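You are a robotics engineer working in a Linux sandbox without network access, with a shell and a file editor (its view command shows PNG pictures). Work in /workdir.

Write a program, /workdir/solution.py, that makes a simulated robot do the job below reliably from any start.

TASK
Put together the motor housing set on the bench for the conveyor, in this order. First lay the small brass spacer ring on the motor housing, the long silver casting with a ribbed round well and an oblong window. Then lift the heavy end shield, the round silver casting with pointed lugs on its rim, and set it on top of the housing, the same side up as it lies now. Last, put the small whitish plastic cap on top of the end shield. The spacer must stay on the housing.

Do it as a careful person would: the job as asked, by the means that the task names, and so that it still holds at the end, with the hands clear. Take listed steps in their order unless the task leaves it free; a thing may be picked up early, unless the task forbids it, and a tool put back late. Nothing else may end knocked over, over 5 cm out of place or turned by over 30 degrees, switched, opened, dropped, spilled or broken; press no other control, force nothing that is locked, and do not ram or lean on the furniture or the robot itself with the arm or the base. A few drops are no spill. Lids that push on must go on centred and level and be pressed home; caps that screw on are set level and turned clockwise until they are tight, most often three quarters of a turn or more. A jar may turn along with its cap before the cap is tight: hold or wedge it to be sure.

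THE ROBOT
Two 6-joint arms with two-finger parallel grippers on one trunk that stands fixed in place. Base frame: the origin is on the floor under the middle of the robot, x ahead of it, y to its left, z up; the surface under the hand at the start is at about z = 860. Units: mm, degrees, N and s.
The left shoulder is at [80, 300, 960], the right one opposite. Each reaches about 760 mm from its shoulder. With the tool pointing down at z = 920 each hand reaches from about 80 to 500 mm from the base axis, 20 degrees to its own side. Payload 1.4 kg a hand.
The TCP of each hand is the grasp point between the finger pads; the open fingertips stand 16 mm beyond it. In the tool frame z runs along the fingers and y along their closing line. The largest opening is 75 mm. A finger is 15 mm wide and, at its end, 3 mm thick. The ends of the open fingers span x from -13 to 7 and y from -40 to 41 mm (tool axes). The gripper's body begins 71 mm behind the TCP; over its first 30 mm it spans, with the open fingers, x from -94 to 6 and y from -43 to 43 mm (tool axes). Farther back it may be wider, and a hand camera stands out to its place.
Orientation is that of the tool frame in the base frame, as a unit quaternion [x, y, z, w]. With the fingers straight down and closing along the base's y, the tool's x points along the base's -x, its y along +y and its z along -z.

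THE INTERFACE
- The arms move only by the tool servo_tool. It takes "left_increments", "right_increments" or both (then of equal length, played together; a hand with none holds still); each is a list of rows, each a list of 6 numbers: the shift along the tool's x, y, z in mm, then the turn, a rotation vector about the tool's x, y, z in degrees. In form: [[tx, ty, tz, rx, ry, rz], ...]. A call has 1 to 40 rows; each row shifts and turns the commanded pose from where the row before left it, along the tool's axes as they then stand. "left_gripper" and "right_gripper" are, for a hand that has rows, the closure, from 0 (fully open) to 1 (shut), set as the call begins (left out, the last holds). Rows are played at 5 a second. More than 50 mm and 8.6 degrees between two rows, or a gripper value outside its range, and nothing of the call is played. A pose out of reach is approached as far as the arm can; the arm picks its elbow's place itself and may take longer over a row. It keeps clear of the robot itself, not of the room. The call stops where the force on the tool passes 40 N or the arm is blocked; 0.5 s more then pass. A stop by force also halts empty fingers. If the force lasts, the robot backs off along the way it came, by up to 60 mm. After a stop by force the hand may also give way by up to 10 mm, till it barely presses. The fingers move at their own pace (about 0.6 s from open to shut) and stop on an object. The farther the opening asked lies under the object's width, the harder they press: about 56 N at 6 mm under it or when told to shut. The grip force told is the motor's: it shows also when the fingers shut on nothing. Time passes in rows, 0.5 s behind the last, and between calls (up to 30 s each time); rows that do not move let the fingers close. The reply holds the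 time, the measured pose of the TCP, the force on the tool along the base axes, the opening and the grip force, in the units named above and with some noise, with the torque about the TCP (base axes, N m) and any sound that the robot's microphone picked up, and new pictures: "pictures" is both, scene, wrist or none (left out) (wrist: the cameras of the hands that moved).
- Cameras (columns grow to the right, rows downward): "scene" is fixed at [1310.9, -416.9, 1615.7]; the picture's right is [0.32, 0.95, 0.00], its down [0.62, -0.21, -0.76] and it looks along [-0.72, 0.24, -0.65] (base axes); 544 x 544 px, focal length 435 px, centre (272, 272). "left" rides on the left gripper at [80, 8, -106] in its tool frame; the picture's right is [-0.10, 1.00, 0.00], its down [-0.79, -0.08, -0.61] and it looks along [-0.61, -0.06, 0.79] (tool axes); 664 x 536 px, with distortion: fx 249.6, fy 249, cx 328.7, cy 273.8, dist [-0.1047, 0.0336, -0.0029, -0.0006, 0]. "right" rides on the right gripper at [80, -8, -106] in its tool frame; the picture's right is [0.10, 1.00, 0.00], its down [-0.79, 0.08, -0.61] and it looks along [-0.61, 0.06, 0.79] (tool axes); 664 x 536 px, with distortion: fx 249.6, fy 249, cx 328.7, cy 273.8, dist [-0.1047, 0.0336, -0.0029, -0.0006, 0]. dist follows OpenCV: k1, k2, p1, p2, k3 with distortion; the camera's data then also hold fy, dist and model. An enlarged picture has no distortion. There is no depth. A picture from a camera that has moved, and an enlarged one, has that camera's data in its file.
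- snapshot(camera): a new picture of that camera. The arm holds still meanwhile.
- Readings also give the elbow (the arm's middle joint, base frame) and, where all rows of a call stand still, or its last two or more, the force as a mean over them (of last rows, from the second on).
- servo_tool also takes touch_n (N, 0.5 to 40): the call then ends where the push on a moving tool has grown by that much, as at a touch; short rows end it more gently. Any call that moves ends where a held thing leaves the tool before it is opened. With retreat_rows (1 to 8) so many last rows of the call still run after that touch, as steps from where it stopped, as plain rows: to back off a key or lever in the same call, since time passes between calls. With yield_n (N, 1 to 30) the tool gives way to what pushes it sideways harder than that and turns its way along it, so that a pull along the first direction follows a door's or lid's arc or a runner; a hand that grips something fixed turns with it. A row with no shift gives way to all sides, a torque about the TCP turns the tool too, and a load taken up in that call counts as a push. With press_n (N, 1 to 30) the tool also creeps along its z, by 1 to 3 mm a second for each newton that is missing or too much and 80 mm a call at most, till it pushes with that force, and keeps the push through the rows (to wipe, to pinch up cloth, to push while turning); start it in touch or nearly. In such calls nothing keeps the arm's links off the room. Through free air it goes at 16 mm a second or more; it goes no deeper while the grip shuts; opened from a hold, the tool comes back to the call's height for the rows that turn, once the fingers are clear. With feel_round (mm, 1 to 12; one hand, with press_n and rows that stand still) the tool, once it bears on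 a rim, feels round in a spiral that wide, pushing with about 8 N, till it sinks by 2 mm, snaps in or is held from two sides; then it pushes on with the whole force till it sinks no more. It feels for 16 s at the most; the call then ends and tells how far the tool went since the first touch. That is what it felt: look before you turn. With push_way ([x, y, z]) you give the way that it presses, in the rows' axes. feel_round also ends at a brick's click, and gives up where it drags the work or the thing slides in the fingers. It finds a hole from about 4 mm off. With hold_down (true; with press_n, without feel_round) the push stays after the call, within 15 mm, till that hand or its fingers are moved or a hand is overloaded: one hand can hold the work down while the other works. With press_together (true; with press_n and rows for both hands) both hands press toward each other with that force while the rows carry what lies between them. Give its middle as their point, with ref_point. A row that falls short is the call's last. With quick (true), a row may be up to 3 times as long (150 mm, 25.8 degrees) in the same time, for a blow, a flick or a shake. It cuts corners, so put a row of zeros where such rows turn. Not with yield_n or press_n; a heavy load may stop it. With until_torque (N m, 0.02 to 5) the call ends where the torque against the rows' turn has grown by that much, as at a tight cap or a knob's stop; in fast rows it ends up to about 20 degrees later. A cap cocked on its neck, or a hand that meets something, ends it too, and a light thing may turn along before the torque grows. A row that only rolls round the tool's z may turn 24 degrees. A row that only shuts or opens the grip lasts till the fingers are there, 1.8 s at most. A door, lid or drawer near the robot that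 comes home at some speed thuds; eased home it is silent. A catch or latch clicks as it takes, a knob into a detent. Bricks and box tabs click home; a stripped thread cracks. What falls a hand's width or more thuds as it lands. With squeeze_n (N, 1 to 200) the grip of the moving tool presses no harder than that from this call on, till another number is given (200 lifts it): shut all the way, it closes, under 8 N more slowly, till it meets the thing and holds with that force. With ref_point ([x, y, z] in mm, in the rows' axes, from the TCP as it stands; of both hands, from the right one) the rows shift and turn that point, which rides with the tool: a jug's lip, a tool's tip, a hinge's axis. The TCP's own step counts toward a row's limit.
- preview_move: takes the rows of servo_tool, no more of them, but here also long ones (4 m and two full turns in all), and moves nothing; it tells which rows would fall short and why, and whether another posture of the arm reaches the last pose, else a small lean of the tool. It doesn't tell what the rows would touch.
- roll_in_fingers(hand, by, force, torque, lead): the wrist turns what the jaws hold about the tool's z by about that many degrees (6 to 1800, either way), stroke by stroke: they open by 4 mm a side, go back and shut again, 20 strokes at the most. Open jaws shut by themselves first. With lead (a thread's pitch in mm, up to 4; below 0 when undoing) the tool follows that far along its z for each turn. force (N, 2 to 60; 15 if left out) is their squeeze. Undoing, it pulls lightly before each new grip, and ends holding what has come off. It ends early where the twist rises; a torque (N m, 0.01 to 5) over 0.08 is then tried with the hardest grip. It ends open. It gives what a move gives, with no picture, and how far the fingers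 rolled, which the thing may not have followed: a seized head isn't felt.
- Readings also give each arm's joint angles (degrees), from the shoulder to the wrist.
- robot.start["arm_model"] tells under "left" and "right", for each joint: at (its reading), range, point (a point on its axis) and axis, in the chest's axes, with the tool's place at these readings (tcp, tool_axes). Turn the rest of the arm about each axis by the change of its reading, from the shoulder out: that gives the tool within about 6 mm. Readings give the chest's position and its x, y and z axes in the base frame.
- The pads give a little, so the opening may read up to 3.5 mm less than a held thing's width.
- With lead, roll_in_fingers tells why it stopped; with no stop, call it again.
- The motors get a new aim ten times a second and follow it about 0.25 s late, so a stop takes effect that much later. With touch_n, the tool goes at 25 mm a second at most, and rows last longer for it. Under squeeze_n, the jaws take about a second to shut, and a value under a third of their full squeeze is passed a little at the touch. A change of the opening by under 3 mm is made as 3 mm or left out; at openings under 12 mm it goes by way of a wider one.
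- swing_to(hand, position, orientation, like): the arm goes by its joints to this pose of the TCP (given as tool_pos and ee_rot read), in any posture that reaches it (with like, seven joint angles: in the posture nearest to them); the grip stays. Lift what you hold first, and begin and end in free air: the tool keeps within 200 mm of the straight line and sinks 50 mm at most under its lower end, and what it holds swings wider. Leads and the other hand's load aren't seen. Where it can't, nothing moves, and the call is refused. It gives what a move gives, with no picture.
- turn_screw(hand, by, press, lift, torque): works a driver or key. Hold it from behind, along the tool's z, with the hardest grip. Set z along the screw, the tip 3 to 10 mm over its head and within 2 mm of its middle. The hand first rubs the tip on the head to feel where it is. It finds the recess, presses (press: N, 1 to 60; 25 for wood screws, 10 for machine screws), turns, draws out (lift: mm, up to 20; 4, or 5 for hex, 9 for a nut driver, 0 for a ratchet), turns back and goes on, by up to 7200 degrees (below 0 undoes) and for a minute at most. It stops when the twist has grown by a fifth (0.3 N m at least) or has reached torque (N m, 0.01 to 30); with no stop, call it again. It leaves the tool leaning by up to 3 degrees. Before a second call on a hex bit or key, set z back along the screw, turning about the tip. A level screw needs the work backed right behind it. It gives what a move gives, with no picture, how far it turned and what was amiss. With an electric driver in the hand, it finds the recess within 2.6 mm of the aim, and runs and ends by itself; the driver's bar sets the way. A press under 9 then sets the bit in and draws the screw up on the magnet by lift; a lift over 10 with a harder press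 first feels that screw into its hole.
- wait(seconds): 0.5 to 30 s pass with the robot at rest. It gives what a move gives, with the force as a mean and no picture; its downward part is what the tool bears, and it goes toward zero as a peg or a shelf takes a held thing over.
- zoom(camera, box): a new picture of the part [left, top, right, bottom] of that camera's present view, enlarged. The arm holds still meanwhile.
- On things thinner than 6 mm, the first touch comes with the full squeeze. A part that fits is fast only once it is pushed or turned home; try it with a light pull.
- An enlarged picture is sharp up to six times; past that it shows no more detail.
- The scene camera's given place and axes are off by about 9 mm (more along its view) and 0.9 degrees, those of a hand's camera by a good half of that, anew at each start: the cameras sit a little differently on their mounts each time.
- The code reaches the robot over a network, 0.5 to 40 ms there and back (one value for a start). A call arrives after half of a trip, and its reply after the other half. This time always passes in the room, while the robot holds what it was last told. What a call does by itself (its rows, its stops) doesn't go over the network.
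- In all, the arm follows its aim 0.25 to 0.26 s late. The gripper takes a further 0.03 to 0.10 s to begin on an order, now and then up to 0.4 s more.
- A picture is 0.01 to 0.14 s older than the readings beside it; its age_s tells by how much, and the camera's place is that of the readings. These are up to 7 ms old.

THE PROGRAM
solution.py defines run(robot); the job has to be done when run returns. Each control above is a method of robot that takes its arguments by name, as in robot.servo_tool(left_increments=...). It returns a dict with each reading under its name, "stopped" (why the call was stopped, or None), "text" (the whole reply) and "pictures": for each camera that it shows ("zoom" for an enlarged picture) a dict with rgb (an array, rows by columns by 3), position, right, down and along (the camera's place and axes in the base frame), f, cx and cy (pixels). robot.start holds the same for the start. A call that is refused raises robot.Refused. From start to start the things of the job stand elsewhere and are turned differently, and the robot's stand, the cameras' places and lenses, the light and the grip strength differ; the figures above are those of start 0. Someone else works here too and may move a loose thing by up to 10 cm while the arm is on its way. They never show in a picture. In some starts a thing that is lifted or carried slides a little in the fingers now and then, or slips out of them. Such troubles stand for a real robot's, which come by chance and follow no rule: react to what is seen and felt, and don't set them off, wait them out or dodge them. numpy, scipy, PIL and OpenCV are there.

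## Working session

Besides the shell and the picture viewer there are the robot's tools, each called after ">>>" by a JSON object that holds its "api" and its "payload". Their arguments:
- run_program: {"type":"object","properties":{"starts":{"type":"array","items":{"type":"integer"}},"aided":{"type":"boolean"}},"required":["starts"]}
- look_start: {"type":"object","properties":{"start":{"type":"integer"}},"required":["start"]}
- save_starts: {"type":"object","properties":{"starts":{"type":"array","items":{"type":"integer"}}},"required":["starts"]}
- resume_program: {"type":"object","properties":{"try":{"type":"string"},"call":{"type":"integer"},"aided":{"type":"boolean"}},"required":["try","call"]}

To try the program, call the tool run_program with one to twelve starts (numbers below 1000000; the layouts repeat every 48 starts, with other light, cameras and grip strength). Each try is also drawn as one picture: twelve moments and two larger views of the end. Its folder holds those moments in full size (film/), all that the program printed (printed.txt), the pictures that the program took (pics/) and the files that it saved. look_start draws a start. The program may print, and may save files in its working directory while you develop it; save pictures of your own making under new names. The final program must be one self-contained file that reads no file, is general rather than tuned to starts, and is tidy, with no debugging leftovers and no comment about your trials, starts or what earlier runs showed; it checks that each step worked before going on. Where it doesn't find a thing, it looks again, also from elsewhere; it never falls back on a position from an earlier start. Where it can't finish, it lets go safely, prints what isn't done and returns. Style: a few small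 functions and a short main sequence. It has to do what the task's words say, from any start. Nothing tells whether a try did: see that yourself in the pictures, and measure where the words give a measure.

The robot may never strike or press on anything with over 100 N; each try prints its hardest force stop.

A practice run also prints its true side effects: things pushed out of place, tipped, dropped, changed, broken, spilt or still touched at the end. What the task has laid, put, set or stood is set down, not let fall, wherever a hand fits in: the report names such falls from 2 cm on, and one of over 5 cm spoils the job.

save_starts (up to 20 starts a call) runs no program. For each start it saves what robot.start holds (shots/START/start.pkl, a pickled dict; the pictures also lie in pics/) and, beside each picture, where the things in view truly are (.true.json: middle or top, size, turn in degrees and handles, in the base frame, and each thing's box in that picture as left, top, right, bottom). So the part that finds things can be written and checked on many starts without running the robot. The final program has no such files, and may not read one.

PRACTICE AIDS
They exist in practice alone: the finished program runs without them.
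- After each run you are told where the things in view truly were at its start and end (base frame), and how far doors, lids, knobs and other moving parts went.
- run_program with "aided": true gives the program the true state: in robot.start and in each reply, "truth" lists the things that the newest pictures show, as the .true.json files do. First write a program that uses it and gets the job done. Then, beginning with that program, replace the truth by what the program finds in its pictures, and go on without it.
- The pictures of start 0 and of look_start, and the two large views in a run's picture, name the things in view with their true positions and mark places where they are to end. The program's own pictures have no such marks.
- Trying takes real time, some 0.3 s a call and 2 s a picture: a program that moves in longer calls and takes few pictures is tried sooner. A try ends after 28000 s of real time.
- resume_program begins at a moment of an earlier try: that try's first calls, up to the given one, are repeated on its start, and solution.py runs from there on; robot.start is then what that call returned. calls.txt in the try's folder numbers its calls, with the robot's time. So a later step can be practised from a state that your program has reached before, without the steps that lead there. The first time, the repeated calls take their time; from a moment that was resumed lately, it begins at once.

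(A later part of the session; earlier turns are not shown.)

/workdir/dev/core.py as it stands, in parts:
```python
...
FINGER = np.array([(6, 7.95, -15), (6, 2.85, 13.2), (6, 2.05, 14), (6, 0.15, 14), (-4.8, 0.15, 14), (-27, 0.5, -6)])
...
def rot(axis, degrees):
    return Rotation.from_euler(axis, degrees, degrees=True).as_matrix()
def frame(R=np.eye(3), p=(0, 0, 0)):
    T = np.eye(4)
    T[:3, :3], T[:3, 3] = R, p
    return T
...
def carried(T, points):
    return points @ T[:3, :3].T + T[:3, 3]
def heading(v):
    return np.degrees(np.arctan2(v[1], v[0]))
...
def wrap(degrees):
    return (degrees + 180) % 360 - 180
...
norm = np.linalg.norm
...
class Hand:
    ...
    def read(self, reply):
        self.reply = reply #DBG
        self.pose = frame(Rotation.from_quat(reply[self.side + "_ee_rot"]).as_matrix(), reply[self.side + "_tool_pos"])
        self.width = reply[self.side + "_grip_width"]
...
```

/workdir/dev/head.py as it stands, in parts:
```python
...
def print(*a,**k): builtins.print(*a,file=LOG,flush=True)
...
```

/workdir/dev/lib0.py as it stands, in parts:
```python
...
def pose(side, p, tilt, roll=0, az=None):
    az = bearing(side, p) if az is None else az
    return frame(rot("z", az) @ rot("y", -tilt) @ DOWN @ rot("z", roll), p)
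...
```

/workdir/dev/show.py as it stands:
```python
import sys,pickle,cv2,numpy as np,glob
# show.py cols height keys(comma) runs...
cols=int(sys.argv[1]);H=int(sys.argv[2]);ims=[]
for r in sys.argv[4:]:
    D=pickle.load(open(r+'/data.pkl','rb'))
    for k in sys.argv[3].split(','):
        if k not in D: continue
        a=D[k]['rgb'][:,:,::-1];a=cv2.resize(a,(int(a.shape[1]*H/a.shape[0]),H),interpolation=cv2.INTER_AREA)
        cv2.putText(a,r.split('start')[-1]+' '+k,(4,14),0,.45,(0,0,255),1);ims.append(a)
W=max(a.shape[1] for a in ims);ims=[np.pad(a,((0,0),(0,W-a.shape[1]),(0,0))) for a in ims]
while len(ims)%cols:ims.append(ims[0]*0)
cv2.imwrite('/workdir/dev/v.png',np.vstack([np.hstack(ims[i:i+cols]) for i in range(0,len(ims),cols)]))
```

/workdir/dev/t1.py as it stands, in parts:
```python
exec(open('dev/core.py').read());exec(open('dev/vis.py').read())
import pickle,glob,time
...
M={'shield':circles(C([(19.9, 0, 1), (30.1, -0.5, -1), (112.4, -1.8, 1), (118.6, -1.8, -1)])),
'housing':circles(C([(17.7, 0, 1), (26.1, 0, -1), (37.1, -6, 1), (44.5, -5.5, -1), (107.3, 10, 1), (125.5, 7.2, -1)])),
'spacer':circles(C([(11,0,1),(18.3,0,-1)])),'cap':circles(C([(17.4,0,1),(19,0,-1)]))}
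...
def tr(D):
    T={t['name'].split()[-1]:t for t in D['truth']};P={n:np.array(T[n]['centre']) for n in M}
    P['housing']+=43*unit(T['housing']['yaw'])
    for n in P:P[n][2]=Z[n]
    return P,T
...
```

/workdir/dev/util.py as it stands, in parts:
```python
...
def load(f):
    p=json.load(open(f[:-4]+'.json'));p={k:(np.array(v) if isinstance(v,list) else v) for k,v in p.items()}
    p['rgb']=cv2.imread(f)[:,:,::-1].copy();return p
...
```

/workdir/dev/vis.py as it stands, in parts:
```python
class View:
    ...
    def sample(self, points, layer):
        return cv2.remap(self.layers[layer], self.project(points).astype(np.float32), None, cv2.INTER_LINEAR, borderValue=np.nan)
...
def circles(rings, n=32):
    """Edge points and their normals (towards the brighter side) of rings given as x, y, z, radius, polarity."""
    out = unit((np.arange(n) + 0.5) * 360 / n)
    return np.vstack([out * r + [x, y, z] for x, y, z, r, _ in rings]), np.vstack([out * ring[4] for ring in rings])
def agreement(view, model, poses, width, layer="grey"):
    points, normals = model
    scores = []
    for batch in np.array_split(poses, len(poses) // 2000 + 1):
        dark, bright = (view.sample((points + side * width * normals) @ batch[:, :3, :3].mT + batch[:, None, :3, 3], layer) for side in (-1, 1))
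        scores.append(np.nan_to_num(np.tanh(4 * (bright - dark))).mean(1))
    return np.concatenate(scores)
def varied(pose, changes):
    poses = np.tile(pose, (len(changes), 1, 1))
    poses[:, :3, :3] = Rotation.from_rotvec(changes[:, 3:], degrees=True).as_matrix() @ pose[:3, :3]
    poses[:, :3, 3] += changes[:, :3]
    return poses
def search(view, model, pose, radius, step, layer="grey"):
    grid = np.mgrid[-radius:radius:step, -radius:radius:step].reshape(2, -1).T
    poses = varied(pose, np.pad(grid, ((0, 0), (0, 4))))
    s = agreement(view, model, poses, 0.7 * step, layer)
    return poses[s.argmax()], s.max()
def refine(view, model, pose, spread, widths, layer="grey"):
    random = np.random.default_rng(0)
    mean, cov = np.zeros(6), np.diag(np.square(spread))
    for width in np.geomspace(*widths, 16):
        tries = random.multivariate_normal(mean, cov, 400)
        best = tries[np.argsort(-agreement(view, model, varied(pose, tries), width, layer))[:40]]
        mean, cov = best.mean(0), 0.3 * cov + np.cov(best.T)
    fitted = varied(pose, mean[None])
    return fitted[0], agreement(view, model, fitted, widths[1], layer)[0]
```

```bash
cd /workdir; cat > dev/t2.py <<'EOF'
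__name__='x';exec(open('dev/t1.py').read())
def along(view,pose,d):
    ray=pose[:3,3]-view.place;return ray/norm(ray)
for r in sorted(glob.glob('runs/024_*')):
    D=pickle.load(open(r+'/data.pkl','rb'));P,T=tr(D);v=View(D['scene']);print(r,v.place);fix=np.zeros(3)
    for n in ('housing','shield','spacer','cap'):
        big=n in('shield','housing');t0=time.time();l=LAY.get(n,'grey')
        z=View(D['z_'+n]);z.place-=fix;g2,s2=search(z,M[n],frame(p=P[n]),100,3 if big else 1.5,l)
        ray=g2[:3,3]-z.place;ray/=norm(ray)
        random = np.random.default_rng(0);model=M[n]
        mean, cov = np.zeros(6), np.diag(np.square([2,2,2,1,1,0]if big else [1,1,0,0,0,0]))*1.
        if big:cov[:3,:3]+=np.outer(ray,ray)*30**2
        for width in np.geomspace(*((3,1.2) if big else (1,.7)), 12):
            tries = random.multivariate_normal(mean, cov, 300)
            best = tries[np.argsort(-agreement(z, model, varied(g2, tries), width, l))[:40]]
            mean, cov = best.mean(0), 0.2 * cov + np.cov(best.T)
        g3=varied(g2,mean[None]);s3=agreement(z,model,g3,width,l)[0];g3=g3[0]
        print('  %8s'%n,'zoom',g2[:2,3]-P[n][:2],'%.2f'%s2,g3[:3,3]-P[n],g3[:2,2]*57,'%.2f'%s3,'%.1fs'%(time.time()-t0),np.sqrt(np.diag(cov)))
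        if n=='housing':fix=(g3[2,3]-920)*ray/ray[2];print('      fixed',g3[:3,3]-fix-P[n])
EOF
python3 dev/t2.py
```

```text
runs/024_start0 [1310.9 -416.9 1615.7]
   housing zoom [ 29. -22.] 0.59 [ 12.4 -12.1 -15.3] [-0.5  0.5] 0.84 0.2s [0.4 0.2 0.4 0.  0.  0. ]
      fixed [ 27.6 -20.3   0. ]
    shield zoom [ 23. -22.] 0.67 [ 22.5 -20.6  -1.1] [-0.9  0.8] 0.74 0.1s [0.4 0.  0.4 0.  0.  0. ]
    spacer zoom [ 35. -25.] 0.76 [ 34.9 -24.9   0. ] [0. 0.] 0.67 0.1s [0. 0. 0. 0. 0. 0.]
       cap zoom [ 30.5 -25. ] 0.64 [ 30.5 -24.8   0. ] [0. 0.] 0.60 0.1s [0. 0. 0. 0. 0. 0.]
runs/024_start11 [   50.7 -1291.8  2306.9]
   housing zoom [-37. -46.] 0.63 [-26.3 -18.2 -28.3] [1.  0.5] 0.88 0.1s [0.4 1.  1.  0.1 0.1 0. ]
      fixed [-37.5 -46.4   0. ]
    shield zoom [-28. -43.] 0.66 [-23.6 -30.8 -17.8] [0.8 0.1] 0.85 0.1s [0.2 0.4 0.7 0.1 0.  0. ]
    spacer zoom [-35.5 -47.5] 0.68 [-35.6 -47.6   0. ] [0. 0.] 0.61 0.1s [0. 0. 0. 0. 0. 0.]
       cap zoom [-41.5 -53.5] 0.51 [-41.1 -52.5   0. ] [0. 0.] 0.63 0.1s [0. 0. 0. 0. 0. 0.]
runs/024_start19 [1121.4  647.6 1576.2]
   housing zoom [8. 5.] 0.87 [7.3 6.7 0. ] [0.1 0.2] 0.91 0.1s [0.3 0.2 0.4 0.1 0.1 0. ]
      fixed [7.3 6.7 0. ]
    shield zoom [14.  8.] 0.72 [ 9.   1.2 -4.3] [-0.1 -0.3] 0.78 0.1s [0.4 0.5 0.4 0.  0.  0. ]
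    spacer zoom [6.5 3.5] 0.78 [7.2 3.5 0. ] [0. 0.] 0.72 0.1s [0. 0. 0. 0. 0. 0.]
       cap zoom [5.  3.5] 0.80 [5.3 3.6 0. ] [0. 0.] 0.80 0.1s [0. 0. 0. 0. 0. 0.]
runs/024_start2 [1310.  -362.8 1575.7]
   housing zoom [ 2. -1.] 0.80 [10.8 -4.4  8.4] [ 0.2 -0.7] 0.84 0.1s [0.4 0.2 0.4 0.  0.  0. ]
      fixed [ 1.7 -1.   0. ]
    shield zoom [11. -1.] 0.64 [ -3.4  -3.3 -12.2] [-0.  -0.5] 0.80 0.1s [0.4 0.1 0.3 0.  0.  0. ]
    spacer zoom [-4. -1.] 0.78 [-4.3 -0.4  0. ] [0. 0.] 0.69 0.1s [0. 0. 0. 0. 0. 0.]
       cap zoom [-7.  2.] 0.74 [-6.6  1.5  0. ] [0. 0.] 0.84 0.1s [0. 0. 0. 0. 0. 0.]
runs/024_start24 [1356.6   71.8 1539.9]
   housing zoom [-10.   8.] 0.83 [-13.    7.7  -1.6] [ 0.8 -0.7] 0.86 0.1s [0.4 0.  0.3 0.  0.  0. ]
      fixed [-11.2   7.6   0. ]
    shield zoom [-10.  14.] 0.67 [-23.6   8.8 -10.2] [ 0.4 -0.8] 0.74 0.1s [0.4 0.1 0.3 0.  0.  0. ]
    spacer zoom [-20.5   9.5] 0.72 [-20.8   9.    0. ] [0. 0.] 0.66 0.1s [0. 0. 0. 0. 0. 0.]
       cap zoom [-19.   8.] 0.86 [-19.2   8.3   0. ] [0. 0.] 0.82 0.1s [0. 0. 0. 0. 0. 0.]
runs/024_start29 [1044.6  332.3 1646.5]
   housing zoom [-10.   8.] 0.85 [-5.5 13.2  6.6] [ 0.4 -0.1] 0.89 0.1s [0.2 0.2 0.4 0.1 0.1 0. ]
      fixed [-8.9  9.   0. ]
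    shield zoom [-16.  14.] 0.71 [-21.7   6.   -8.1] [-0.1 -0. ] 0.77 0.1s [0.3 0.5 0.4 0.  0.  0. ]
    spacer zoom [-5.5 12.5] 0.79 [-6.1 11.9  0. ] [0. 0.] 0.74 0.1s [0. 0. 0. 0. 0. 0.]
       cap zoom [-7.  8.] 0.70 [-6.8  7.4  0. ] [0. 0.] 0.82 0.1s [0. 0. 0. 0. 0. 0.]
runs/024_start33 [1074.9 -996.1 1856.3]
   housing zoom [-10. -16.] 0.83 [ -7.  -19.1   4.3] [0.9 0.4] 0.89 0.1s [0.3 0.6 0.6 0.  0.  0. ]
      fixed [ -9.2 -14.5   0. ]
    shield zoom [-16. -10.] 0.77 [-21.5  -3.2  -9.9] [0.5 0.3] 0.86 0.1s [0.2 0.3 0.5 0.1 0.1 0. ]
    spacer zoom [ -8.5 -17.5] 0.82 [ -8.4 -16.6   0. ] [0. 0.] 0.74 0.1s [0. 0. 0. 0. 0. 0.]
       cap zoom [-10.  -20.5] 0.63 [-10.3 -19.8   0. ] [0. 0.] 0.77 0.1s [0. 0. 0. 0. 0. 0.]
runs/024_start36 [ -77.5  665.5 1547.3]
   housing zoom [-4. 11.] 0.75 [-25.7  25.1  17.1] [ 0.8 -0.6] 0.80 0.1s [0.4 0.3 0.4 0.  0.  0. ]
      fixed [-5.5  9.9  0. ]
    shield zoom [-85. -88.] 0.25 [-103.4  -59.4   18.8] [ 0.4 -3.7] 0.26 0.1s [1.  1.6 1.1 0.2 0.1 0. ]
    spacer zoom [0.5 2. ] 0.95 [0.4 2.2 0. ] [0. 0.] 0.90 0.1s [0. 0. 0. 0. 0. 0.]
       cap zoom [-7.   6.5] 0.60 [-7.3  6.2  0. ] [0. 0.] 0.66 0.1s [0. 0. 0. 0. 0. 0.]
runs/024_start39 [  75.7 -684.2 1756.4]
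   housing zoom [-16.   8.] 0.90 [-19.4   5.8   3.8] [ 0.7 -0.8] 0.92 0.1s [0.4 0.5 0.6 0.1 0.1 0. ]
      fixed [-17.    8.5   0. ]
    shield zoom [-10.  11.] 0.74 [ -3.9  15.1 -11.5] [ 0.1 -0.5] 0.85 0.1s [0.4 0.2 0.6 0.1 0.1 0. ]
    spacer zoom [ 93.5 -53.5] 0.39 [ 93.8 -53.6   0. ] [0. 0.] 0.33 0.1s [0. 0. 0. 0. 0. 0.]
       cap zoom [-20.5   9.5] 0.71 [-20.2  10.2   0. ] [0. 0.] 0.83 0.1s [0. 0. 0. 0. 0. 0.]
runs/024_start47 [1199.6 -592.9 1528.4]
   housing zoom [ 14. -25.] 0.71 [  5.8 -19.7  -6.7] [0.  0.4] 0.79 0.1s [0.5 0.3 0.4 0.  0.  0. ]
      fixed [ 13.8 -25.4   0. ]
    shield zoom [ 11. -25.] 0.72 [ 10.1 -25.   -1.4] [-0.5  0.3] 0.79 0.1s [0.4 0.1 0.4 0.  0.  0. ]
    spacer zoom [ 15.5 -31. ] 0.77 [ 15.9 -30.8   0. ] [0. 0.] 0.67 0.1s [0. 0. 0. 0. 0. 0.]
       cap zoom [ 12.5 -28. ] 0.59 [ 11.7 -27.6   0. ] [0. 0.] 0.73 0.1s [0. 0. 0. 0. 0. 0.]
runs/024_start7 [ 874.5 -894.4 1581.9]
   housing zoom [ 11. -19.] 0.66 [  8.1  -6.4 -12.4] [-0.7  0.2] 0.89 0.1s [0.1 0.4 0.4 0.1 0.  0. ]
      fixed [ 12. -20.   0.]
    shield zoom [  8. -16.] 0.64 [  5.1 -10.3 -10.4] [-0.9 -0.1] 0.82 0.1s [0.1 0.1 0.2 0.1 0.1 0. ]
    spacer zoom [ 15.5 -26.5] 0.81 [ 15.6 -26.9   0. ] [0. 0.] 0.72 0.1s [0.1 0.1 0.  0.  0.  0. ]
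       cap zoom [ 12.5 -25. ] 0.64 [ 12.1 -24.4   0. ] [0. 0.] 0.68 0.1s [0. 0. 0. 0. 0. 0.]
runs/024_start8 [  363.1 -1124.   1930.2]
   housing zoom [-1. 17.] 0.88 [-3.2 11.   5. ] [ 1.  -0.8] 0.90 0.1s [0.2 0.8 0.7 0.1 0.  0. ]
      fixed [-2.1 16.8  0. ]
    shield zoom [-10.  23.] 0.78 [ -8.3  33.5 -15.2] [ 0.5 -0.7] 0.86 0.1s [0.1 0.3 0.4 0.1 0.1 0. ]
    spacer zoom [ 0.5 26. ] 0.86 [ 0.7 25.6  0. ] [0. 0.] 0.80 0.1s [0. 0. 0. 0. 0. 0.]
       cap zoom [ 0.5 23. ] 0.75 [ 0.9 22.4  0. ] [0. 0.] 0.90 0.1s [0. 0. 0. 0. 0. 0.]
```

```bash
cd /workdir; python3 - <<'EOF'
s=open('dev/vis.py').read()
i=s.index('def refine(')
s=s[:i]+'''def refine(view, model, pose, spread, widths, layer="grey"):
    """Cross-entropy fit; spread is (mm, mm along the line of sight, degrees of tilt, degrees of turn)."""
    sight = (pose[:3, 3] - view.place) / norm(pose[:3, 3] - view.place)
    mean, cov = np.zeros(6), np.diag(np.square(np.array(spread, float)[[0, 0, 0, 2, 2, 3]]))
    cov[:3, :3] += np.outer(sight, sight) * spread[1] ** 2
    random = np.random.default_rng(0)
    for width in np.geomspace(*widths, 14):
        tries = random.multivariate_normal(mean, cov, 400)
        best = tries[np.argsort(-agreement(view, model, varied(pose, tries), width, layer))[:50]]
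        mean, cov = best.mean(0), 0.3 * cov + np.cov(best.T)
    fitted = varied(pose, mean[None])
    return fitted[0], agreement(view, model, fitted, widths[1], layer)[0]
'''
open('dev/vis.py','w').write(s)
EOF
cat > dev/t3.py <<'EOF'
__name__='x';exec(open('dev/t1.py').read())
F={'housing':[],'shield':[]}
for r in sorted(glob.glob('runs/024_*')):
    D=pickle.load(open(r+'/data.pkl','rb'));P,T=tr(D)
    for n in F:
        z=View(D['z_'+n]);g,s=search(z,M[n],frame(rot('z',T[n]['yaw']),P[n]),70,3)
        g,s=refine(z,M[n],g,(2,30,1,0),(3,1.2))
        if s>.6:F[n].append((z,g))
ax=np.arange(-240,180,.5);X,Y=np.meshgrid(ax,-np.arange(-180,180,.5));ims=[]
for n,zs in(('shield',(0,-4)),('housing',(15,18))):
    row=[]
    for h in zs:
        a=np.nanmedian([ (lambda o:(o-np.nanmean(o))/np.nanstd(o))(z.sample(carried(g,np.stack([X,Y,X*0+h],-1)),'grey')) for z,g in F[n]],0)
        a=np.clip(np.nan_to_num(a)*50+128,0,255).astype(np.uint8);row.append(a)
    ims.append(np.hstack(row))
cv2.imwrite('dev/v.png',np.vstack(ims))
EOF
python3 dev/t3.py 2>&1 | grep -v Warn
```

```text
(no output)
```

View /workdir/dev/v.png

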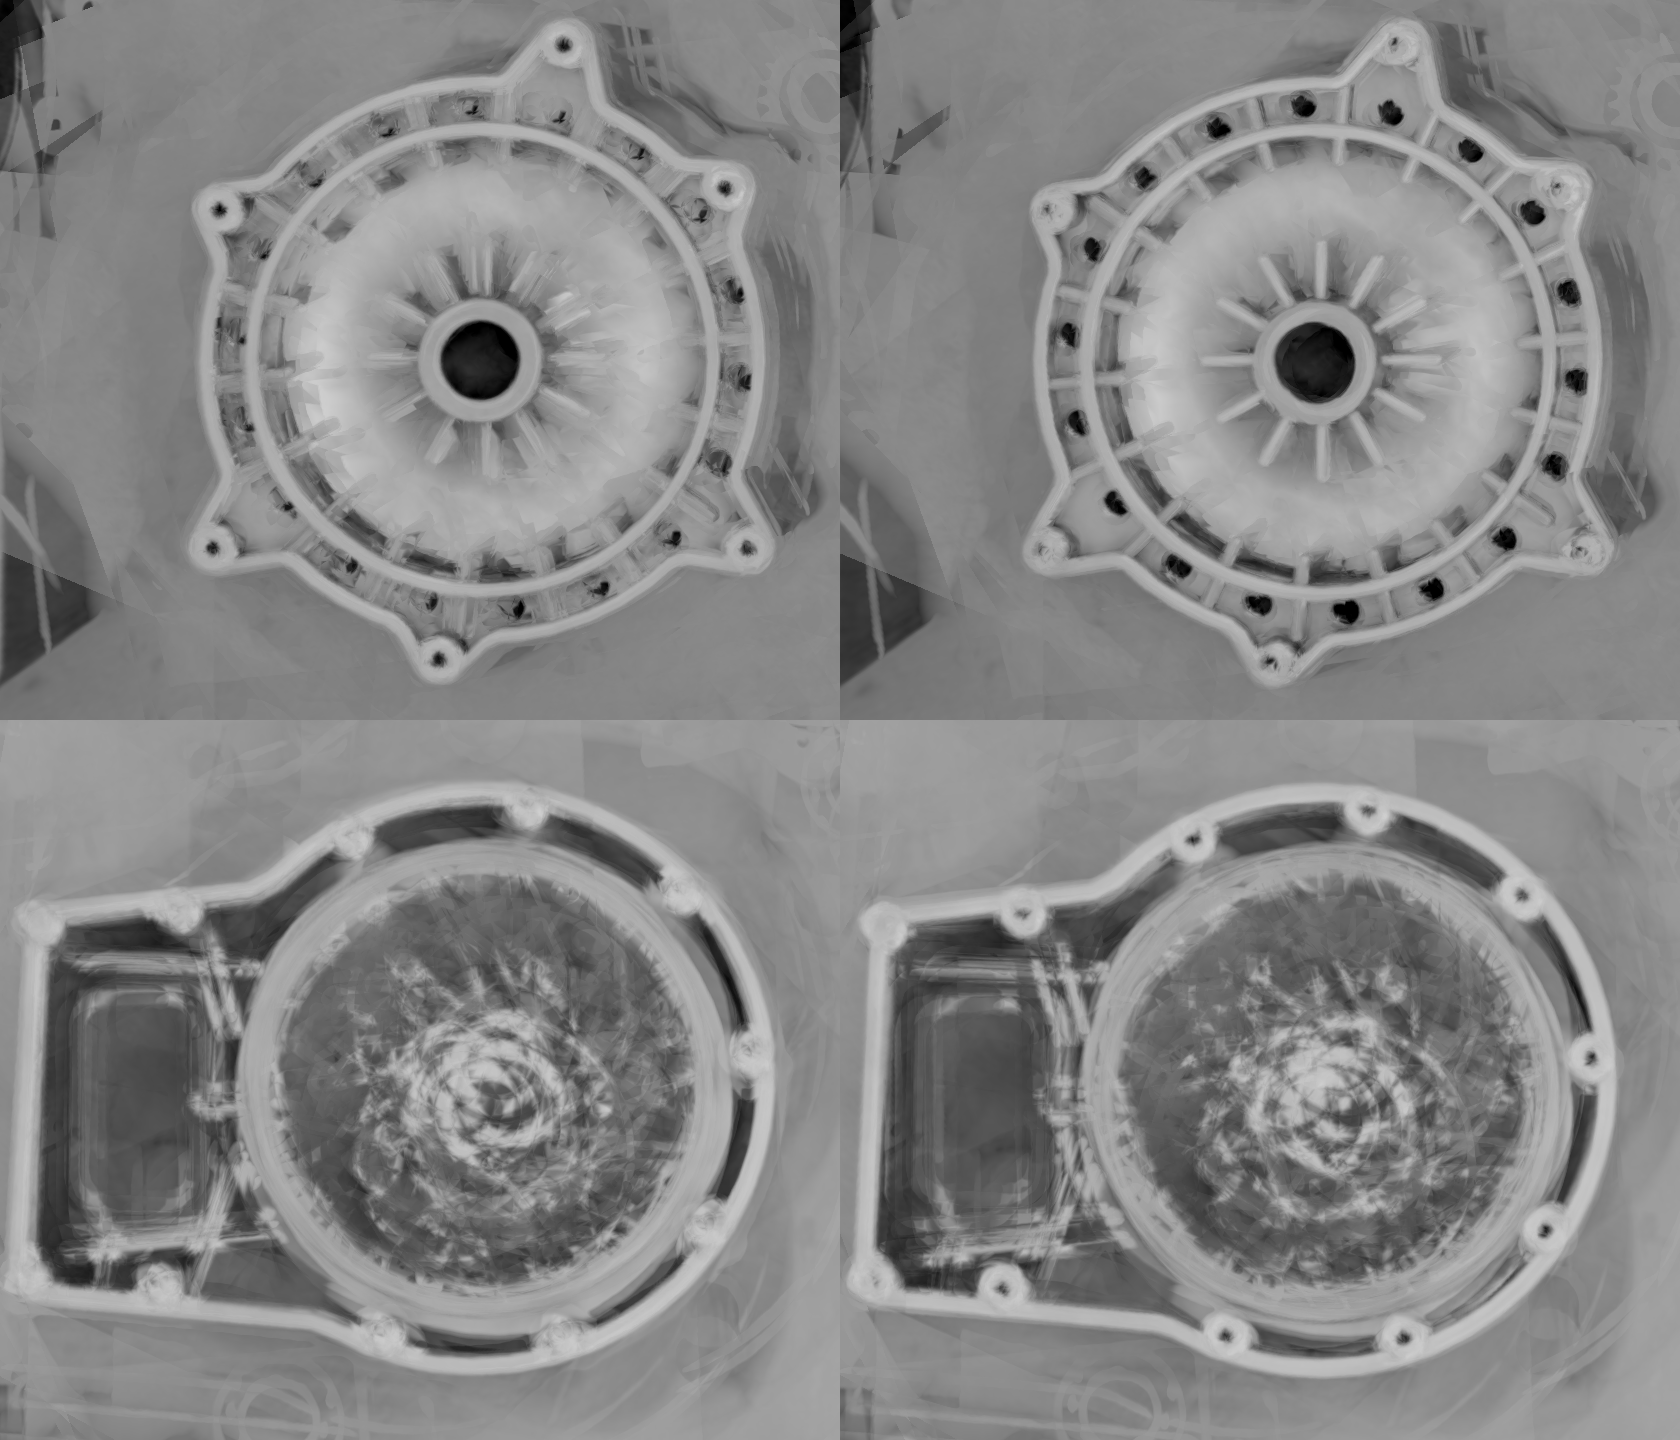

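```bash
cd /workdir; cat > dev/t4.py <<'EOF'
__name__='x';exec(open('dev/t1.py').read())
LUGS=[(41.5,157.5),(122,86),(133.5,-94),(-20.5,-149.5),(-133.5,-94),(-130.5,75)]
BOSSES=[(-63.5,120),(23.5,134.5),(100.5,92),(134.5,11),(112.5,-75),(41.5,-128.5),(-47,-128),(-159.5,-104.5),(-148.5,83),(-217.5,77.5),(-224,-99.5)]
H={'shield':circles([(x,y,0,r,s) for x,y in LUGS for r,s in((4.5,1),(11,-1))],8),'housing':circles([(x,y,18,r,s) for x,y in BOSSES for r,s in((4,1),(11,-1))],8)}
def finger_model(width):
    P,N=[],[]
    for sg in (1,-1):
        V=FINGER*[1,sg,1]+[0,sg*width/2,0]
        for a,b,n in zip(V,V[1:],(16,1,5,5,14)):
            p=np.linspace(a,b,2*n+1)[1::2];m=np.cross(p-[80,0,-106],b-a)*sg;P.append(p);N.append(m/norm(m,axis=1,keepdims=True))
    return np.vstack(P),np.vstack(N)
for r in sorted(glob.glob('runs/024_*')):
    D=pickle.load(open(r+'/data.pkl','rb'));P,T=tr(D);print(r);mount={}
    for side in('left','right'):
        d=D['mount_'+side];v=View(d);fm=finger_model(d['width'])
        g,s=refine(v,fm,d['pose'],(7,0,0,0),(2.5,.4));mount[side]=(np.linalg.inv(d['pose'])@g)[:3,3];print('   mount',side,mount[side],'%.2f'%s)
    for n in H:
        z=View(D['z_'+n]);g,s=search(z,M[n],frame(p=P[n]),70,3)
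        g,s=refine(z,M[n],g,(2,30,1,0),(3,1.2));a=np.arange(0,360,1.);sc=agreement(z,H[n],varied(g,a[:,None]*[0,0,0,0,0,1]),2.5);k=sc.argmax()
        print('   yaw',n,wrap(k-T[n]['yaw']),'%.2f %.2f'%(sc[k],sc[abs(wrap(a-k))>10].max()))
    for k in D:
        if k.count('_')!=2:continue
        side,n,h=k.split('_');v=View(D[k]);v.place-=D[k]['pose'][:3,:3]@mount[side];big=n in H;l=LAY.get(n,'grey');t0=time.time()
        m=M[n];hub=(m[0][:64],m[1][:64])
        G=frame(rot('z',T[n]['yaw']),P[n]);g,s0=search(v,hub,G,110 if h=='110' else 30,3 if big else 1.5,l)
        if big:m=tuple(np.vstack(x) for x in zip(m,H[n]))
        g,s=refine(v,m,g,(3,15,4,3) if big else (1.5,12,0,0),(3,.8) if big else (1.2,.5),l)
        print('   %18s'%k,'%.2f %.2f'%(s0,s),g[:3,3]-P[n],g[:2,2]*57,'%.1f'%wrap(heading(g[:3,0])-T[n]['yaw']),'%.1fs'%(time.time()-t0))
EOF
python3 dev/t4.py
```

```text
runs/024_start0
   mount left [ 3.9 -3.4  4.8] 0.82
   mount right [ 4.2  2.9 -5.6] 0.80
   yaw shield -1.0 0.68 0.19
   yaw housing 0.0 0.68 0.40
      left_spacer_110 0.51 0.41 [-22.8   8.4  21.8] [0. 0.] 0.0 0.2s
     left_spacer_110z 0.42 0.42 [-30.3  12.2  30.7] [0. 0.] 0.0 0.0s
       left_spacer_45 0.76 0.55 [-2.4  2.6  4.8] [0. 0.] 0.0 0.0s
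      left_spacer_45z 0.71 0.57 [-2.4  2.7  5.2] [0. 0.] 0.0 0.0s
         left_cap_110 0.41 0.32 [4.6 0.7 1.8] [0. 0.] 0.0 0.2s
        left_cap_110z 0.55 0.68 [5.1 0.8 1.3] [0. 0.] 0.0 0.0s
          left_cap_45 0.38 0.42 [ 1.9 -1.4  3.5] [0. 0.] 0.0 0.0s
         left_cap_45z 0.52 0.64 [ 3.4 -1.4  2.8] [0. 0.] 0.0 0.0s
     left_housing_110 0.87 0.49 [ 2.1 -1.3  7.9] [-1.2 -0.3] 0.4 0.3s
      left_housing_60 0.80 0.41 [ 0.7 -2.4  6.6] [-1.3 -0.2] 0.1 0.2s
    right_housing_110 0.89 0.56 [-1.8  3.5  7. ] [-0.6 -0.3] 2.4 0.3s
     right_housing_60 0.81 0.47 [-1.7  2.7  5.8] [-0.6 -0.4] 3.2 0.2s
     right_shield_110 0.89 0.54 [ 5.  -4.7  3.8] [-0.8  0.1] 2.1 0.1s
runs/024_start11
   mount left [0.4 2.8 2.8] 0.85
   mount right [-10.9  -0.6  14.9] 0.95
   yaw shield 0.0 0.76 0.22
   yaw housing 0.0 0.68 0.45
      left_spacer_110 0.73 0.48 [-2.4  4.6  1.5] [0. 0.] 0.0 0.2s
     left_spacer_110z 0.75 0.56 [-4.4  5.   2.7] [0. 0.] 0.0 0.0s
       left_spacer_45 0.84 0.59 [ 0.8  2.7 -0.3] [0. 0.] 0.0 0.0s
      left_spacer_45z 0.93 0.85 [ 1.9  2.9 -0.7] [0. 0.] 0.0 0.0s
         left_cap_110 0.42 0.34 [2.2 4.4 0.5] [0. 0.] 0.0 0.2s
        left_cap_110z 0.76 0.70 [ 3.2  5.  -0.3] [0. 0.] 0.0 0.0s
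          left_cap_45 0.39 0.42 [2.1 2.5 1.3] [0. 0.] 0.0 0.0s
         left_cap_45z 0.52 0.61 [1.7 2.8 1.6] [0. 0.] 0.0 0.0s
     left_housing_110 0.96 0.54 [0.9 2.  3.7] [-1.2 -1.7] -2.4 0.2s
      left_housing_60 0.94 0.48 [1.4 3.3 3.2] [-0.9 -2. ] -2.7 0.2s
     right_shield_110 0.84 0.59 [ 1.5 -0.3 -7.2] [ 1.5 -3.6] -4.2 0.1s
runs/024_start19
   mount left [-4.   0.6  2.6] 0.92
   mount right [-4.4  0.4  4.5] 0.80
   yaw shield -1.0 0.73 0.30
   yaw housing 1.0 0.66 0.42
      left_spacer_110 0.81 0.59 [ 0.5 -5.4 -4.5] [0. 0.] 0.0 0.1s
     left_spacer_110z 0.75 0.60 [ 4.9 -3.3 -9.3] [0. 0.] 0.0 0.0s
       left_spacer_45 0.78 0.59 [ 3.6 -4.  -4.1] [0. 0.] 0.0 0.0s
      left_spacer_45z 0.75 0.68 [ 6.8 -2.4 -6.3] [0. 0.] 0.0 0.0s
         left_cap_110 0.33 0.33 [ 2.6 -1.4 -7.4] [0. 0.] 0.0 0.1s
        left_cap_110z 0.40 0.74 [ 3.5 -0.9 -8.4] [0. 0.] 0.0 0.0s
          left_cap_45 0.35 0.42 [ 4.4 -1.1 -5.3] [0. 0.] 0.0 0.0s
         left_cap_45z 0.39 0.72 [ 4.8 -0.2 -5.7] [0. 0.] 0.0 0.0s
     left_housing_110 0.91 0.48 [-3.2 -0.6 -4.7] [1.1 0.4] -2.5 0.2s
      left_housing_60 0.84 0.42 [-1.7 -0.2 -4.2] [1.3 0.1] -2.9 0.2s
     right_shield_110 0.85 0.52 [ 2.4 -2.  -7.5] [1.6 0.6] 2.8 0.1s
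runs/024_start2
   mount left [-1.8 -3.2 -4.7] 0.93
   mount right [-5.7 -0.4  0.5] 0.91
   yaw shield 1.0 0.75 0.24
   yaw housing 0.0 0.72 0.44
      left_spacer_110 0.74 0.49 [-1.4  0.7 -1.4] [0. 0.] 0.0 0.1s
     left_spacer_110z 0.76 0.61 [ 2.  -0.6 -4.6] [0. 0.] 0.0 0.0s
       left_spacer_45 0.86 0.66 [ 2.3 -1.4 -3. ] [0. 0.] 0.0 0.0s
      left_spacer_45z 0.86 0.83 [ 5.2 -2.2 -5. ] [0. 0.] 0.0 0.0s
         left_cap_110 0.44 0.36 [ 2.5 -1.4 -4.5] [0. 0.] 0.0 0.1s
        left_cap_110z 0.43 0.73 [ 3.7 -1.4 -5.7] [0. 0.] 0.0 0.0s
          left_cap_45 0.51 0.42 [ 2.2 -2.3 -2.8] [0. 0.] 0.0 0.0s
         left_cap_45z 0.56 0.66 [ 3.2 -2.2 -3.5] [0. 0.] 0.0 0.0s
    right_housing_110 0.93 0.55 [-5.5 -3.7 -4.4] [ 2.7 -0.1] -2.1 0.2s
     right_housing_60 0.92 0.50 [-3.8 -3.7 -3.3] [2.7 0. ] -2.2 0.1s
     right_shield_110 0.76 0.59 [-1.9 -0.4 -7.9] [ 1.7 -1.9] -2.1 0.1s
runs/024_start24
   mount left [-3.8 -3.8  7.5] 0.90
   mount right [-3.3 -6.  -3.7] 0.73
   yaw shield 0.0 0.34 0.30
   yaw housing 1.0 0.39 0.25
      left_spacer_110 0.77 0.56 [-3.8  4.7  7.3] [0. 0.] 0.0 0.1s
     left_spacer_110z 0.83 0.70 [0.9 6.2 2.9] [0. 0.] 0.0 0.0s
       left_spacer_45 0.79 0.56 [-2.7  2.6  4.2] [0. 0.] 0.0 0.0s
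      left_spacer_45z 0.85 0.73 [0.5 3.4 2.2] [0. 0.] 0.0 0.0s
         left_cap_110 0.33 0.31 [2.5 5.4 3.6] [0. 0.] 0.0 0.1s
        left_cap_110z 0.52 0.67 [2.5 5.8 3.3] [0. 0.] 0.0 0.0s
          left_cap_45 0.38 0.38 [1.4 3.2 3.2] [0. 0.] 0.0 0.0s
         left_cap_45z 0.50 0.64 [1.1 3.2 3.7] [0. 0.] 0.0 0.0s
     left_housing_110 0.87 0.53 [ 1.5 -1.4  8.1] [-1.7 -0.7] -0.1 0.2s
      left_housing_60 0.79 0.47 [-0.1 -1.7  7.2] [-1.5 -1. ] -0.4 0.2s
     right_shield_110 0.93 0.53 [-1.8  1.7 -0.8] [-0.6  0.9] 0.9 0.1s
runs/024_start29
   mount left [-1.5  0.4  6.9] 0.94
   mount right [ 6.3  2.7 -4.6] 0.93
   yaw shield -1.0 0.71 0.28
   yaw housing -1.0 0.68 0.50
      left_spacer_110 0.85 0.60 [-1.7 -2.2  4.4] [0. 0.] 0.0 0.2s
     left_spacer_110z 0.89 0.69 [ 1.4 -5.8 -0. ] [0. 0.] 0.0 0.0s
       left_spacer_45 0.84 0.59 [ 0.8 -3.6  2.2] [0. 0.] 0.0 0.0s
      left_spacer_45z 0.85 0.73 [ 2.5 -6.1  0.4] [0. 0.] 0.0 0.0s
         left_cap_110 0.38 0.32 [ 3.5 -4.2 -0.5] [0. 0.] 0.0 0.2s
        left_cap_110z 0.77 0.76 [ 3.6 -4.2 -0.6] [0. 0.] 0.0 0.0s
          left_cap_45 0.51 0.44 [ 3.3 -1.2  0.6] [0. 0.] 0.0 0.0s
         left_cap_45z 0.71 0.75 [ 4.4 -1.6  0.1] [0. 0.] 0.0 0.0s
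    right_housing_110 0.87 0.49 [-6.5  2.9 -5.4] [ 3.3 -1.9] -0.6 0.2s
     right_housing_60 0.70 0.42 [-3.  -1.9 -5.4] [ 3.1 -2.5] 9.7 0.2s
     right_shield_110 0.81 0.51 [-3.7  7.8 -6.5] [ 1.1 -3.3] -1.5 0.1s
runs/024_start33
   mount left [-0.4 -4.  -1.7] 0.82
   mount right [ 2.9 -0.6  0.2] 0.78
   yaw shield 0.0 0.74 0.28
   yaw housing 0.0 0.69 0.42
      left_spacer_110 0.73 0.46 [-0.8 -3.3  6.8] [0. 0.] 0.0 0.1s
     left_spacer_110z 0.69 0.56 [-0.6 -2.9  6.9] [0. 0.] 0.0 0.0s
       left_spacer_45 0.17 0.16 [-42.5  24.9  25.3] [0. 0.] 0.0 0.0s
      left_spacer_45z 0.17 0.17 [-2.7 27.4  2.3] [0. 0.] 0.0 0.0s
         left_cap_110 0.31 0.22 [-12.9  -3.1   0.3] [0. 0.] 0.0 0.1s
        left_cap_110z 0.40 0.34 [-16.7  -2.3   2.8] [0. 0.] 0.0 0.0s
          left_cap_45 0.23 0.32 [ 4.7 -0.5  6.5] [0. 0.] 0.0 0.0s
         left_cap_45z 0.31 0.33 [-17.2   2.8  -3.4] [0. 0.] 0.0 0.0s
     left_housing_110 0.80 0.50 [-1.1 -7.2  8. ] [-0.8  2.3] 0.3 0.2s
      left_housing_60 0.72 0.41 [-0.2 -3.7  6.9] [-0.7  2.4] 2.5 0.2s
    right_housing_110 0.71 0.43 [ -0.6 -10.6  -8.3] [1.6 3.9] 3.8 0.2s
     right_housing_60 0.61 0.37 [  2.2 -10.1  -7. ] [1.7 3.7] 3.8 0.2s
     right_shield_110 0.72 0.47 [-9.6 -2.6 -9.8] [3.1 2. ] 3.6 0.1s
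runs/024_start36
   mount left [-1.   4.4  3.5] 0.97
   mount right [-6.5 -0.6  1.4] 0.74
   yaw shield -9.0 0.18 0.16
   yaw housing 170.0 0.25 0.24
      left_spacer_110 0.81 0.55 [-1.5 -0.2  5.2] [0. 0.] 0.0 0.2s
     left_spacer_110z 0.90 0.76 [3.7 1.1 0.3] [0. 0.] 0.0 0.0s
       left_spacer_45 0.82 0.57 [-0.5  0.7  2.9] [0. 0.] 0.0 0.0s
      left_spacer_45z 0.92 0.80 [2.7 1.5 0.7] [0. 0.] 0.0 0.0s
         left_cap_110 0.42 0.29 [ 3.8 -2.1  2.8] [0. 0.] 0.0 0.2s
        left_cap_110z 0.60 0.61 [ 3.9 -2.1  2.6] [0. 0.] 0.0 0.0s
          left_cap_45 0.29 0.23 [ 4.4 -0.3  2.4] [0. 0.] 0.0 0.0s
         left_cap_45z 0.40 0.38 [ 2.1 -0.3  2.9] [0. 0.] 0.0 0.0s
     left_housing_110 0.92 0.53 [-2.6 -5.3  5.7] [0.  2.9] 2.0 0.2s
      left_housing_60 0.81 0.44 [-1.9 -2.   4.4] [0.2 2.8] 1.8 0.2s
     right_shield_110 0.80 0.63 [2.5 3.9 7.8] [-2.2 -1.2] -1.4 0.1s
runs/024_start39
   mount left [ 7.5 -3.  -5.6] 0.88
   mount right [-2.3  2.8 -3.2] 0.82
   yaw shield 0.0 0.72 0.41
   yaw housing 1.0 0.55 0.49
      left_spacer_110 0.88 0.70 [ 2.3  4.7 -6.7] [0. 0.] 0.0 0.1s
     left_spacer_110z 0.86 0.80 [ 2.7  4.5 -7.3] [0. 0.] 0.0 0.0s
       left_spacer_45 0.91 0.77 [ 4.   1.1 -5.7] [0. 0.] 0.0 0.0s
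      left_spacer_45z 0.86 0.88 [ 5.6  0.4 -6.9] [0. 0.] 0.0 0.0s
         left_cap_110 0.33 0.22 [-23.5   5.   -2.9] [0. 0.] 0.0 0.1s
        left_cap_110z 0.36 0.72 [ 5.2  0.3 -9.9] [0. 0.] 0.0 0.0s
          left_cap_45 0.24 0.45 [ 6.5 -2.5 -6.5] [0. 0.] 0.0 0.0s
         left_cap_45z 0.27 0.54 [ 7.7 -2.4 -7.2] [0. 0.] 0.0 0.0s
    right_housing_110 0.83 0.56 [0.8 7.6 9. ] [-1.3 -1.8] 1.7 0.2s
     right_housing_60 0.72 0.42 [0.  5.  7.1] [-1.4 -1.9] 5.0 0.2s
     right_shield_110 0.74 0.57 [10.7 -0.9  9.2] [-2.6 -0.8] 1.3 0.1s
runs/024_start47
   mount left [ 0.5 -3.9  0.8] 0.95
   mount right [-0.5 -2.2  6.9] 0.81
   yaw shield 0.0 0.76 0.25
   yaw housing 0.0 0.42 0.31
      left_spacer_110 0.71 0.46 [-2.6 -5.2  7. ] [0. 0.] 0.0 0.1s
     left_spacer_110z 0.78 0.55 [-0.5 -6.1  4.3] [0. 0.] 0.0 0.0s
       left_spacer_45 0.89 0.69 [ 0.7 -2.2  2.4] [0. 0.] 0.0 0.0s
      left_spacer_45z 0.92 0.87 [ 0.6 -2.2  2.4] [0. 0.] 0.0 0.0s
         left_cap_110 0.56 0.48 [ 5.1 -5.3  1.5] [0. 0.] 0.0 0.1s
        left_cap_110z 0.78 0.85 [ 4.  -5.1  2.3] [0. 0.] 0.0 0.0s
          left_cap_45 0.64 0.61 [ 2.3 -2.6  2. ] [0. 0.] 0.0 0.0s
         left_cap_45z 0.72 0.85 [ 1.5 -2.5  2.6] [0. 0.] 0.0 0.0s
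     left_housing_110 0.93 0.65 [-3.9 -6.2  6.8] [0.2 2.9] 0.2 0.2s
      left_housing_60 0.91 0.56 [-2.3 -3.5  5.6] [0.3 2.4] 0.4 0.2s
    right_housing_110 0.97 0.60 [ 4.6 -1.9  3.5] [-2.1  2.8] 4.8 0.2s
     right_housing_60 0.92 0.54 [ 4.9 -3.5  2.4] [-2.1  3. ] 4.3 0.2s
     right_shield_110 0.86 0.58 [ 2.2 -9.   0.3] [0.6 3.5] 5.1 0.1s
runs/024_start7
   mount left [ 3.9 -2.2 -3.1] 0.92
   mount right [ 7.7  4.9 -2.3] 0.85
   yaw shield 1.0 0.64 0.25
   yaw housing 0.0 0.70 0.38
      left_spacer_110 0.87 0.64 [ 0.4  0.4 -1.9] [0. 0.] 0.0 0.1s
     left_spacer_110z 0.92 0.77 [ 3.4 -1.6 -5.1] [0. 0.] 0.0 0.0s
       left_spacer_45 0.88 0.67 [ 2.7 -0.7 -2.6] [0. 0.] 0.0 0.0s
      left_spacer_45z 0.90 0.82 [ 5.  -1.9 -4.1] [0. 0.] 0.0 0.0s
         left_cap_110 0.32 0.33 [ 4.4 -1.2 -7.6] [0. 0.] 0.0 0.1s
        left_cap_110z 0.37 0.70 [ 4.6 -1.2 -7.8] [0. 0.] 0.0 0.0s
          left_cap_45 0.39 0.41 [ 4.3 -1.3 -4.9] [0. 0.] 0.0 0.0s
         left_cap_45z 0.42 0.67 [ 5.4 -1.4 -5.3] [0. 0.] 0.0 0.0s
    right_housing_110 0.82 0.53 [-9.   3.8 -5.4] [ 3.6 -3.1] -0.5 0.2s
     right_housing_60 0.73 0.43 [-5.  -2.  -4.7] [ 3.8 -3.4] -2.7 0.2s
     right_shield_110 0.85 0.54 [-2.7  9.7 -4.1] [ 1.  -4.4] -1.0 0.1s
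runs/024_start8
   mount left [-1.8 -1.   9.2] 0.93
   mount right [-2.3 -2.4  6.3] 0.83
   yaw shield -1.0 0.71 0.24
   yaw housing -153.0 0.28 0.26
      left_spacer_110 0.80 0.63 [-4.2 -9.4 16.5] [0. 0.] 0.0 0.1s
     left_spacer_110z 0.74 0.82 [ -1.9 -10.6  14.7] [0. 0.] 0.0 0.0s
       left_spacer_45 0.72 0.63 [-5.6 -6.3 13. ] [0. 0.] 0.0 0.0s
      left_spacer_45z 0.69 0.83 [-5.2 -6.3 12.8] [0. 0.] 0.0 0.0s
         left_cap_110 0.21 0.26 [ 3.4 -4.9 11.9] [0. 0.] 0.0 0.1s
        left_cap_110z 0.34 0.60 [ 4.7 -5.  10.7] [0. 0.] 0.0 0.0s
          left_cap_45 0.06 0.05 [ 2.  16.5  1.4] [0. 0.] 0.0 0.0s
         left_cap_45z 0.08 0.09 [ 30.2  24.8 -11.1] [0. 0.] 0.0 0.0s
     left_housing_110 0.77 0.66 [  1.1 -10.4  14.9] [-1.5  3.3] 0.2 0.2s
      left_housing_60 0.65 0.57 [ 0.3 -5.6 12.7] [-1.5  3.2] 0.4 0.2s
    right_housing_110 0.73 0.56 [-4.8 10.3 12.2] [ 0.1 -2.6] -3.8 0.2s
     right_housing_60 0.65 0.49 [-5.1  9.2 10.4] [ 0.2 -2.6] -4.1 0.2s
     right_shield_110 0.89 0.62 [0.4 1.1 5.6] [-1.8 -1. ] -4.1 0.1s
```

```bash
cd /workdir; python3 dev/show.py 5 270 left_cap_110,left_cap_110z,left_cap_45z,z_cap,z_spacer runs/024_start{33,36,39,8,11}
```

```text
(no output)
```

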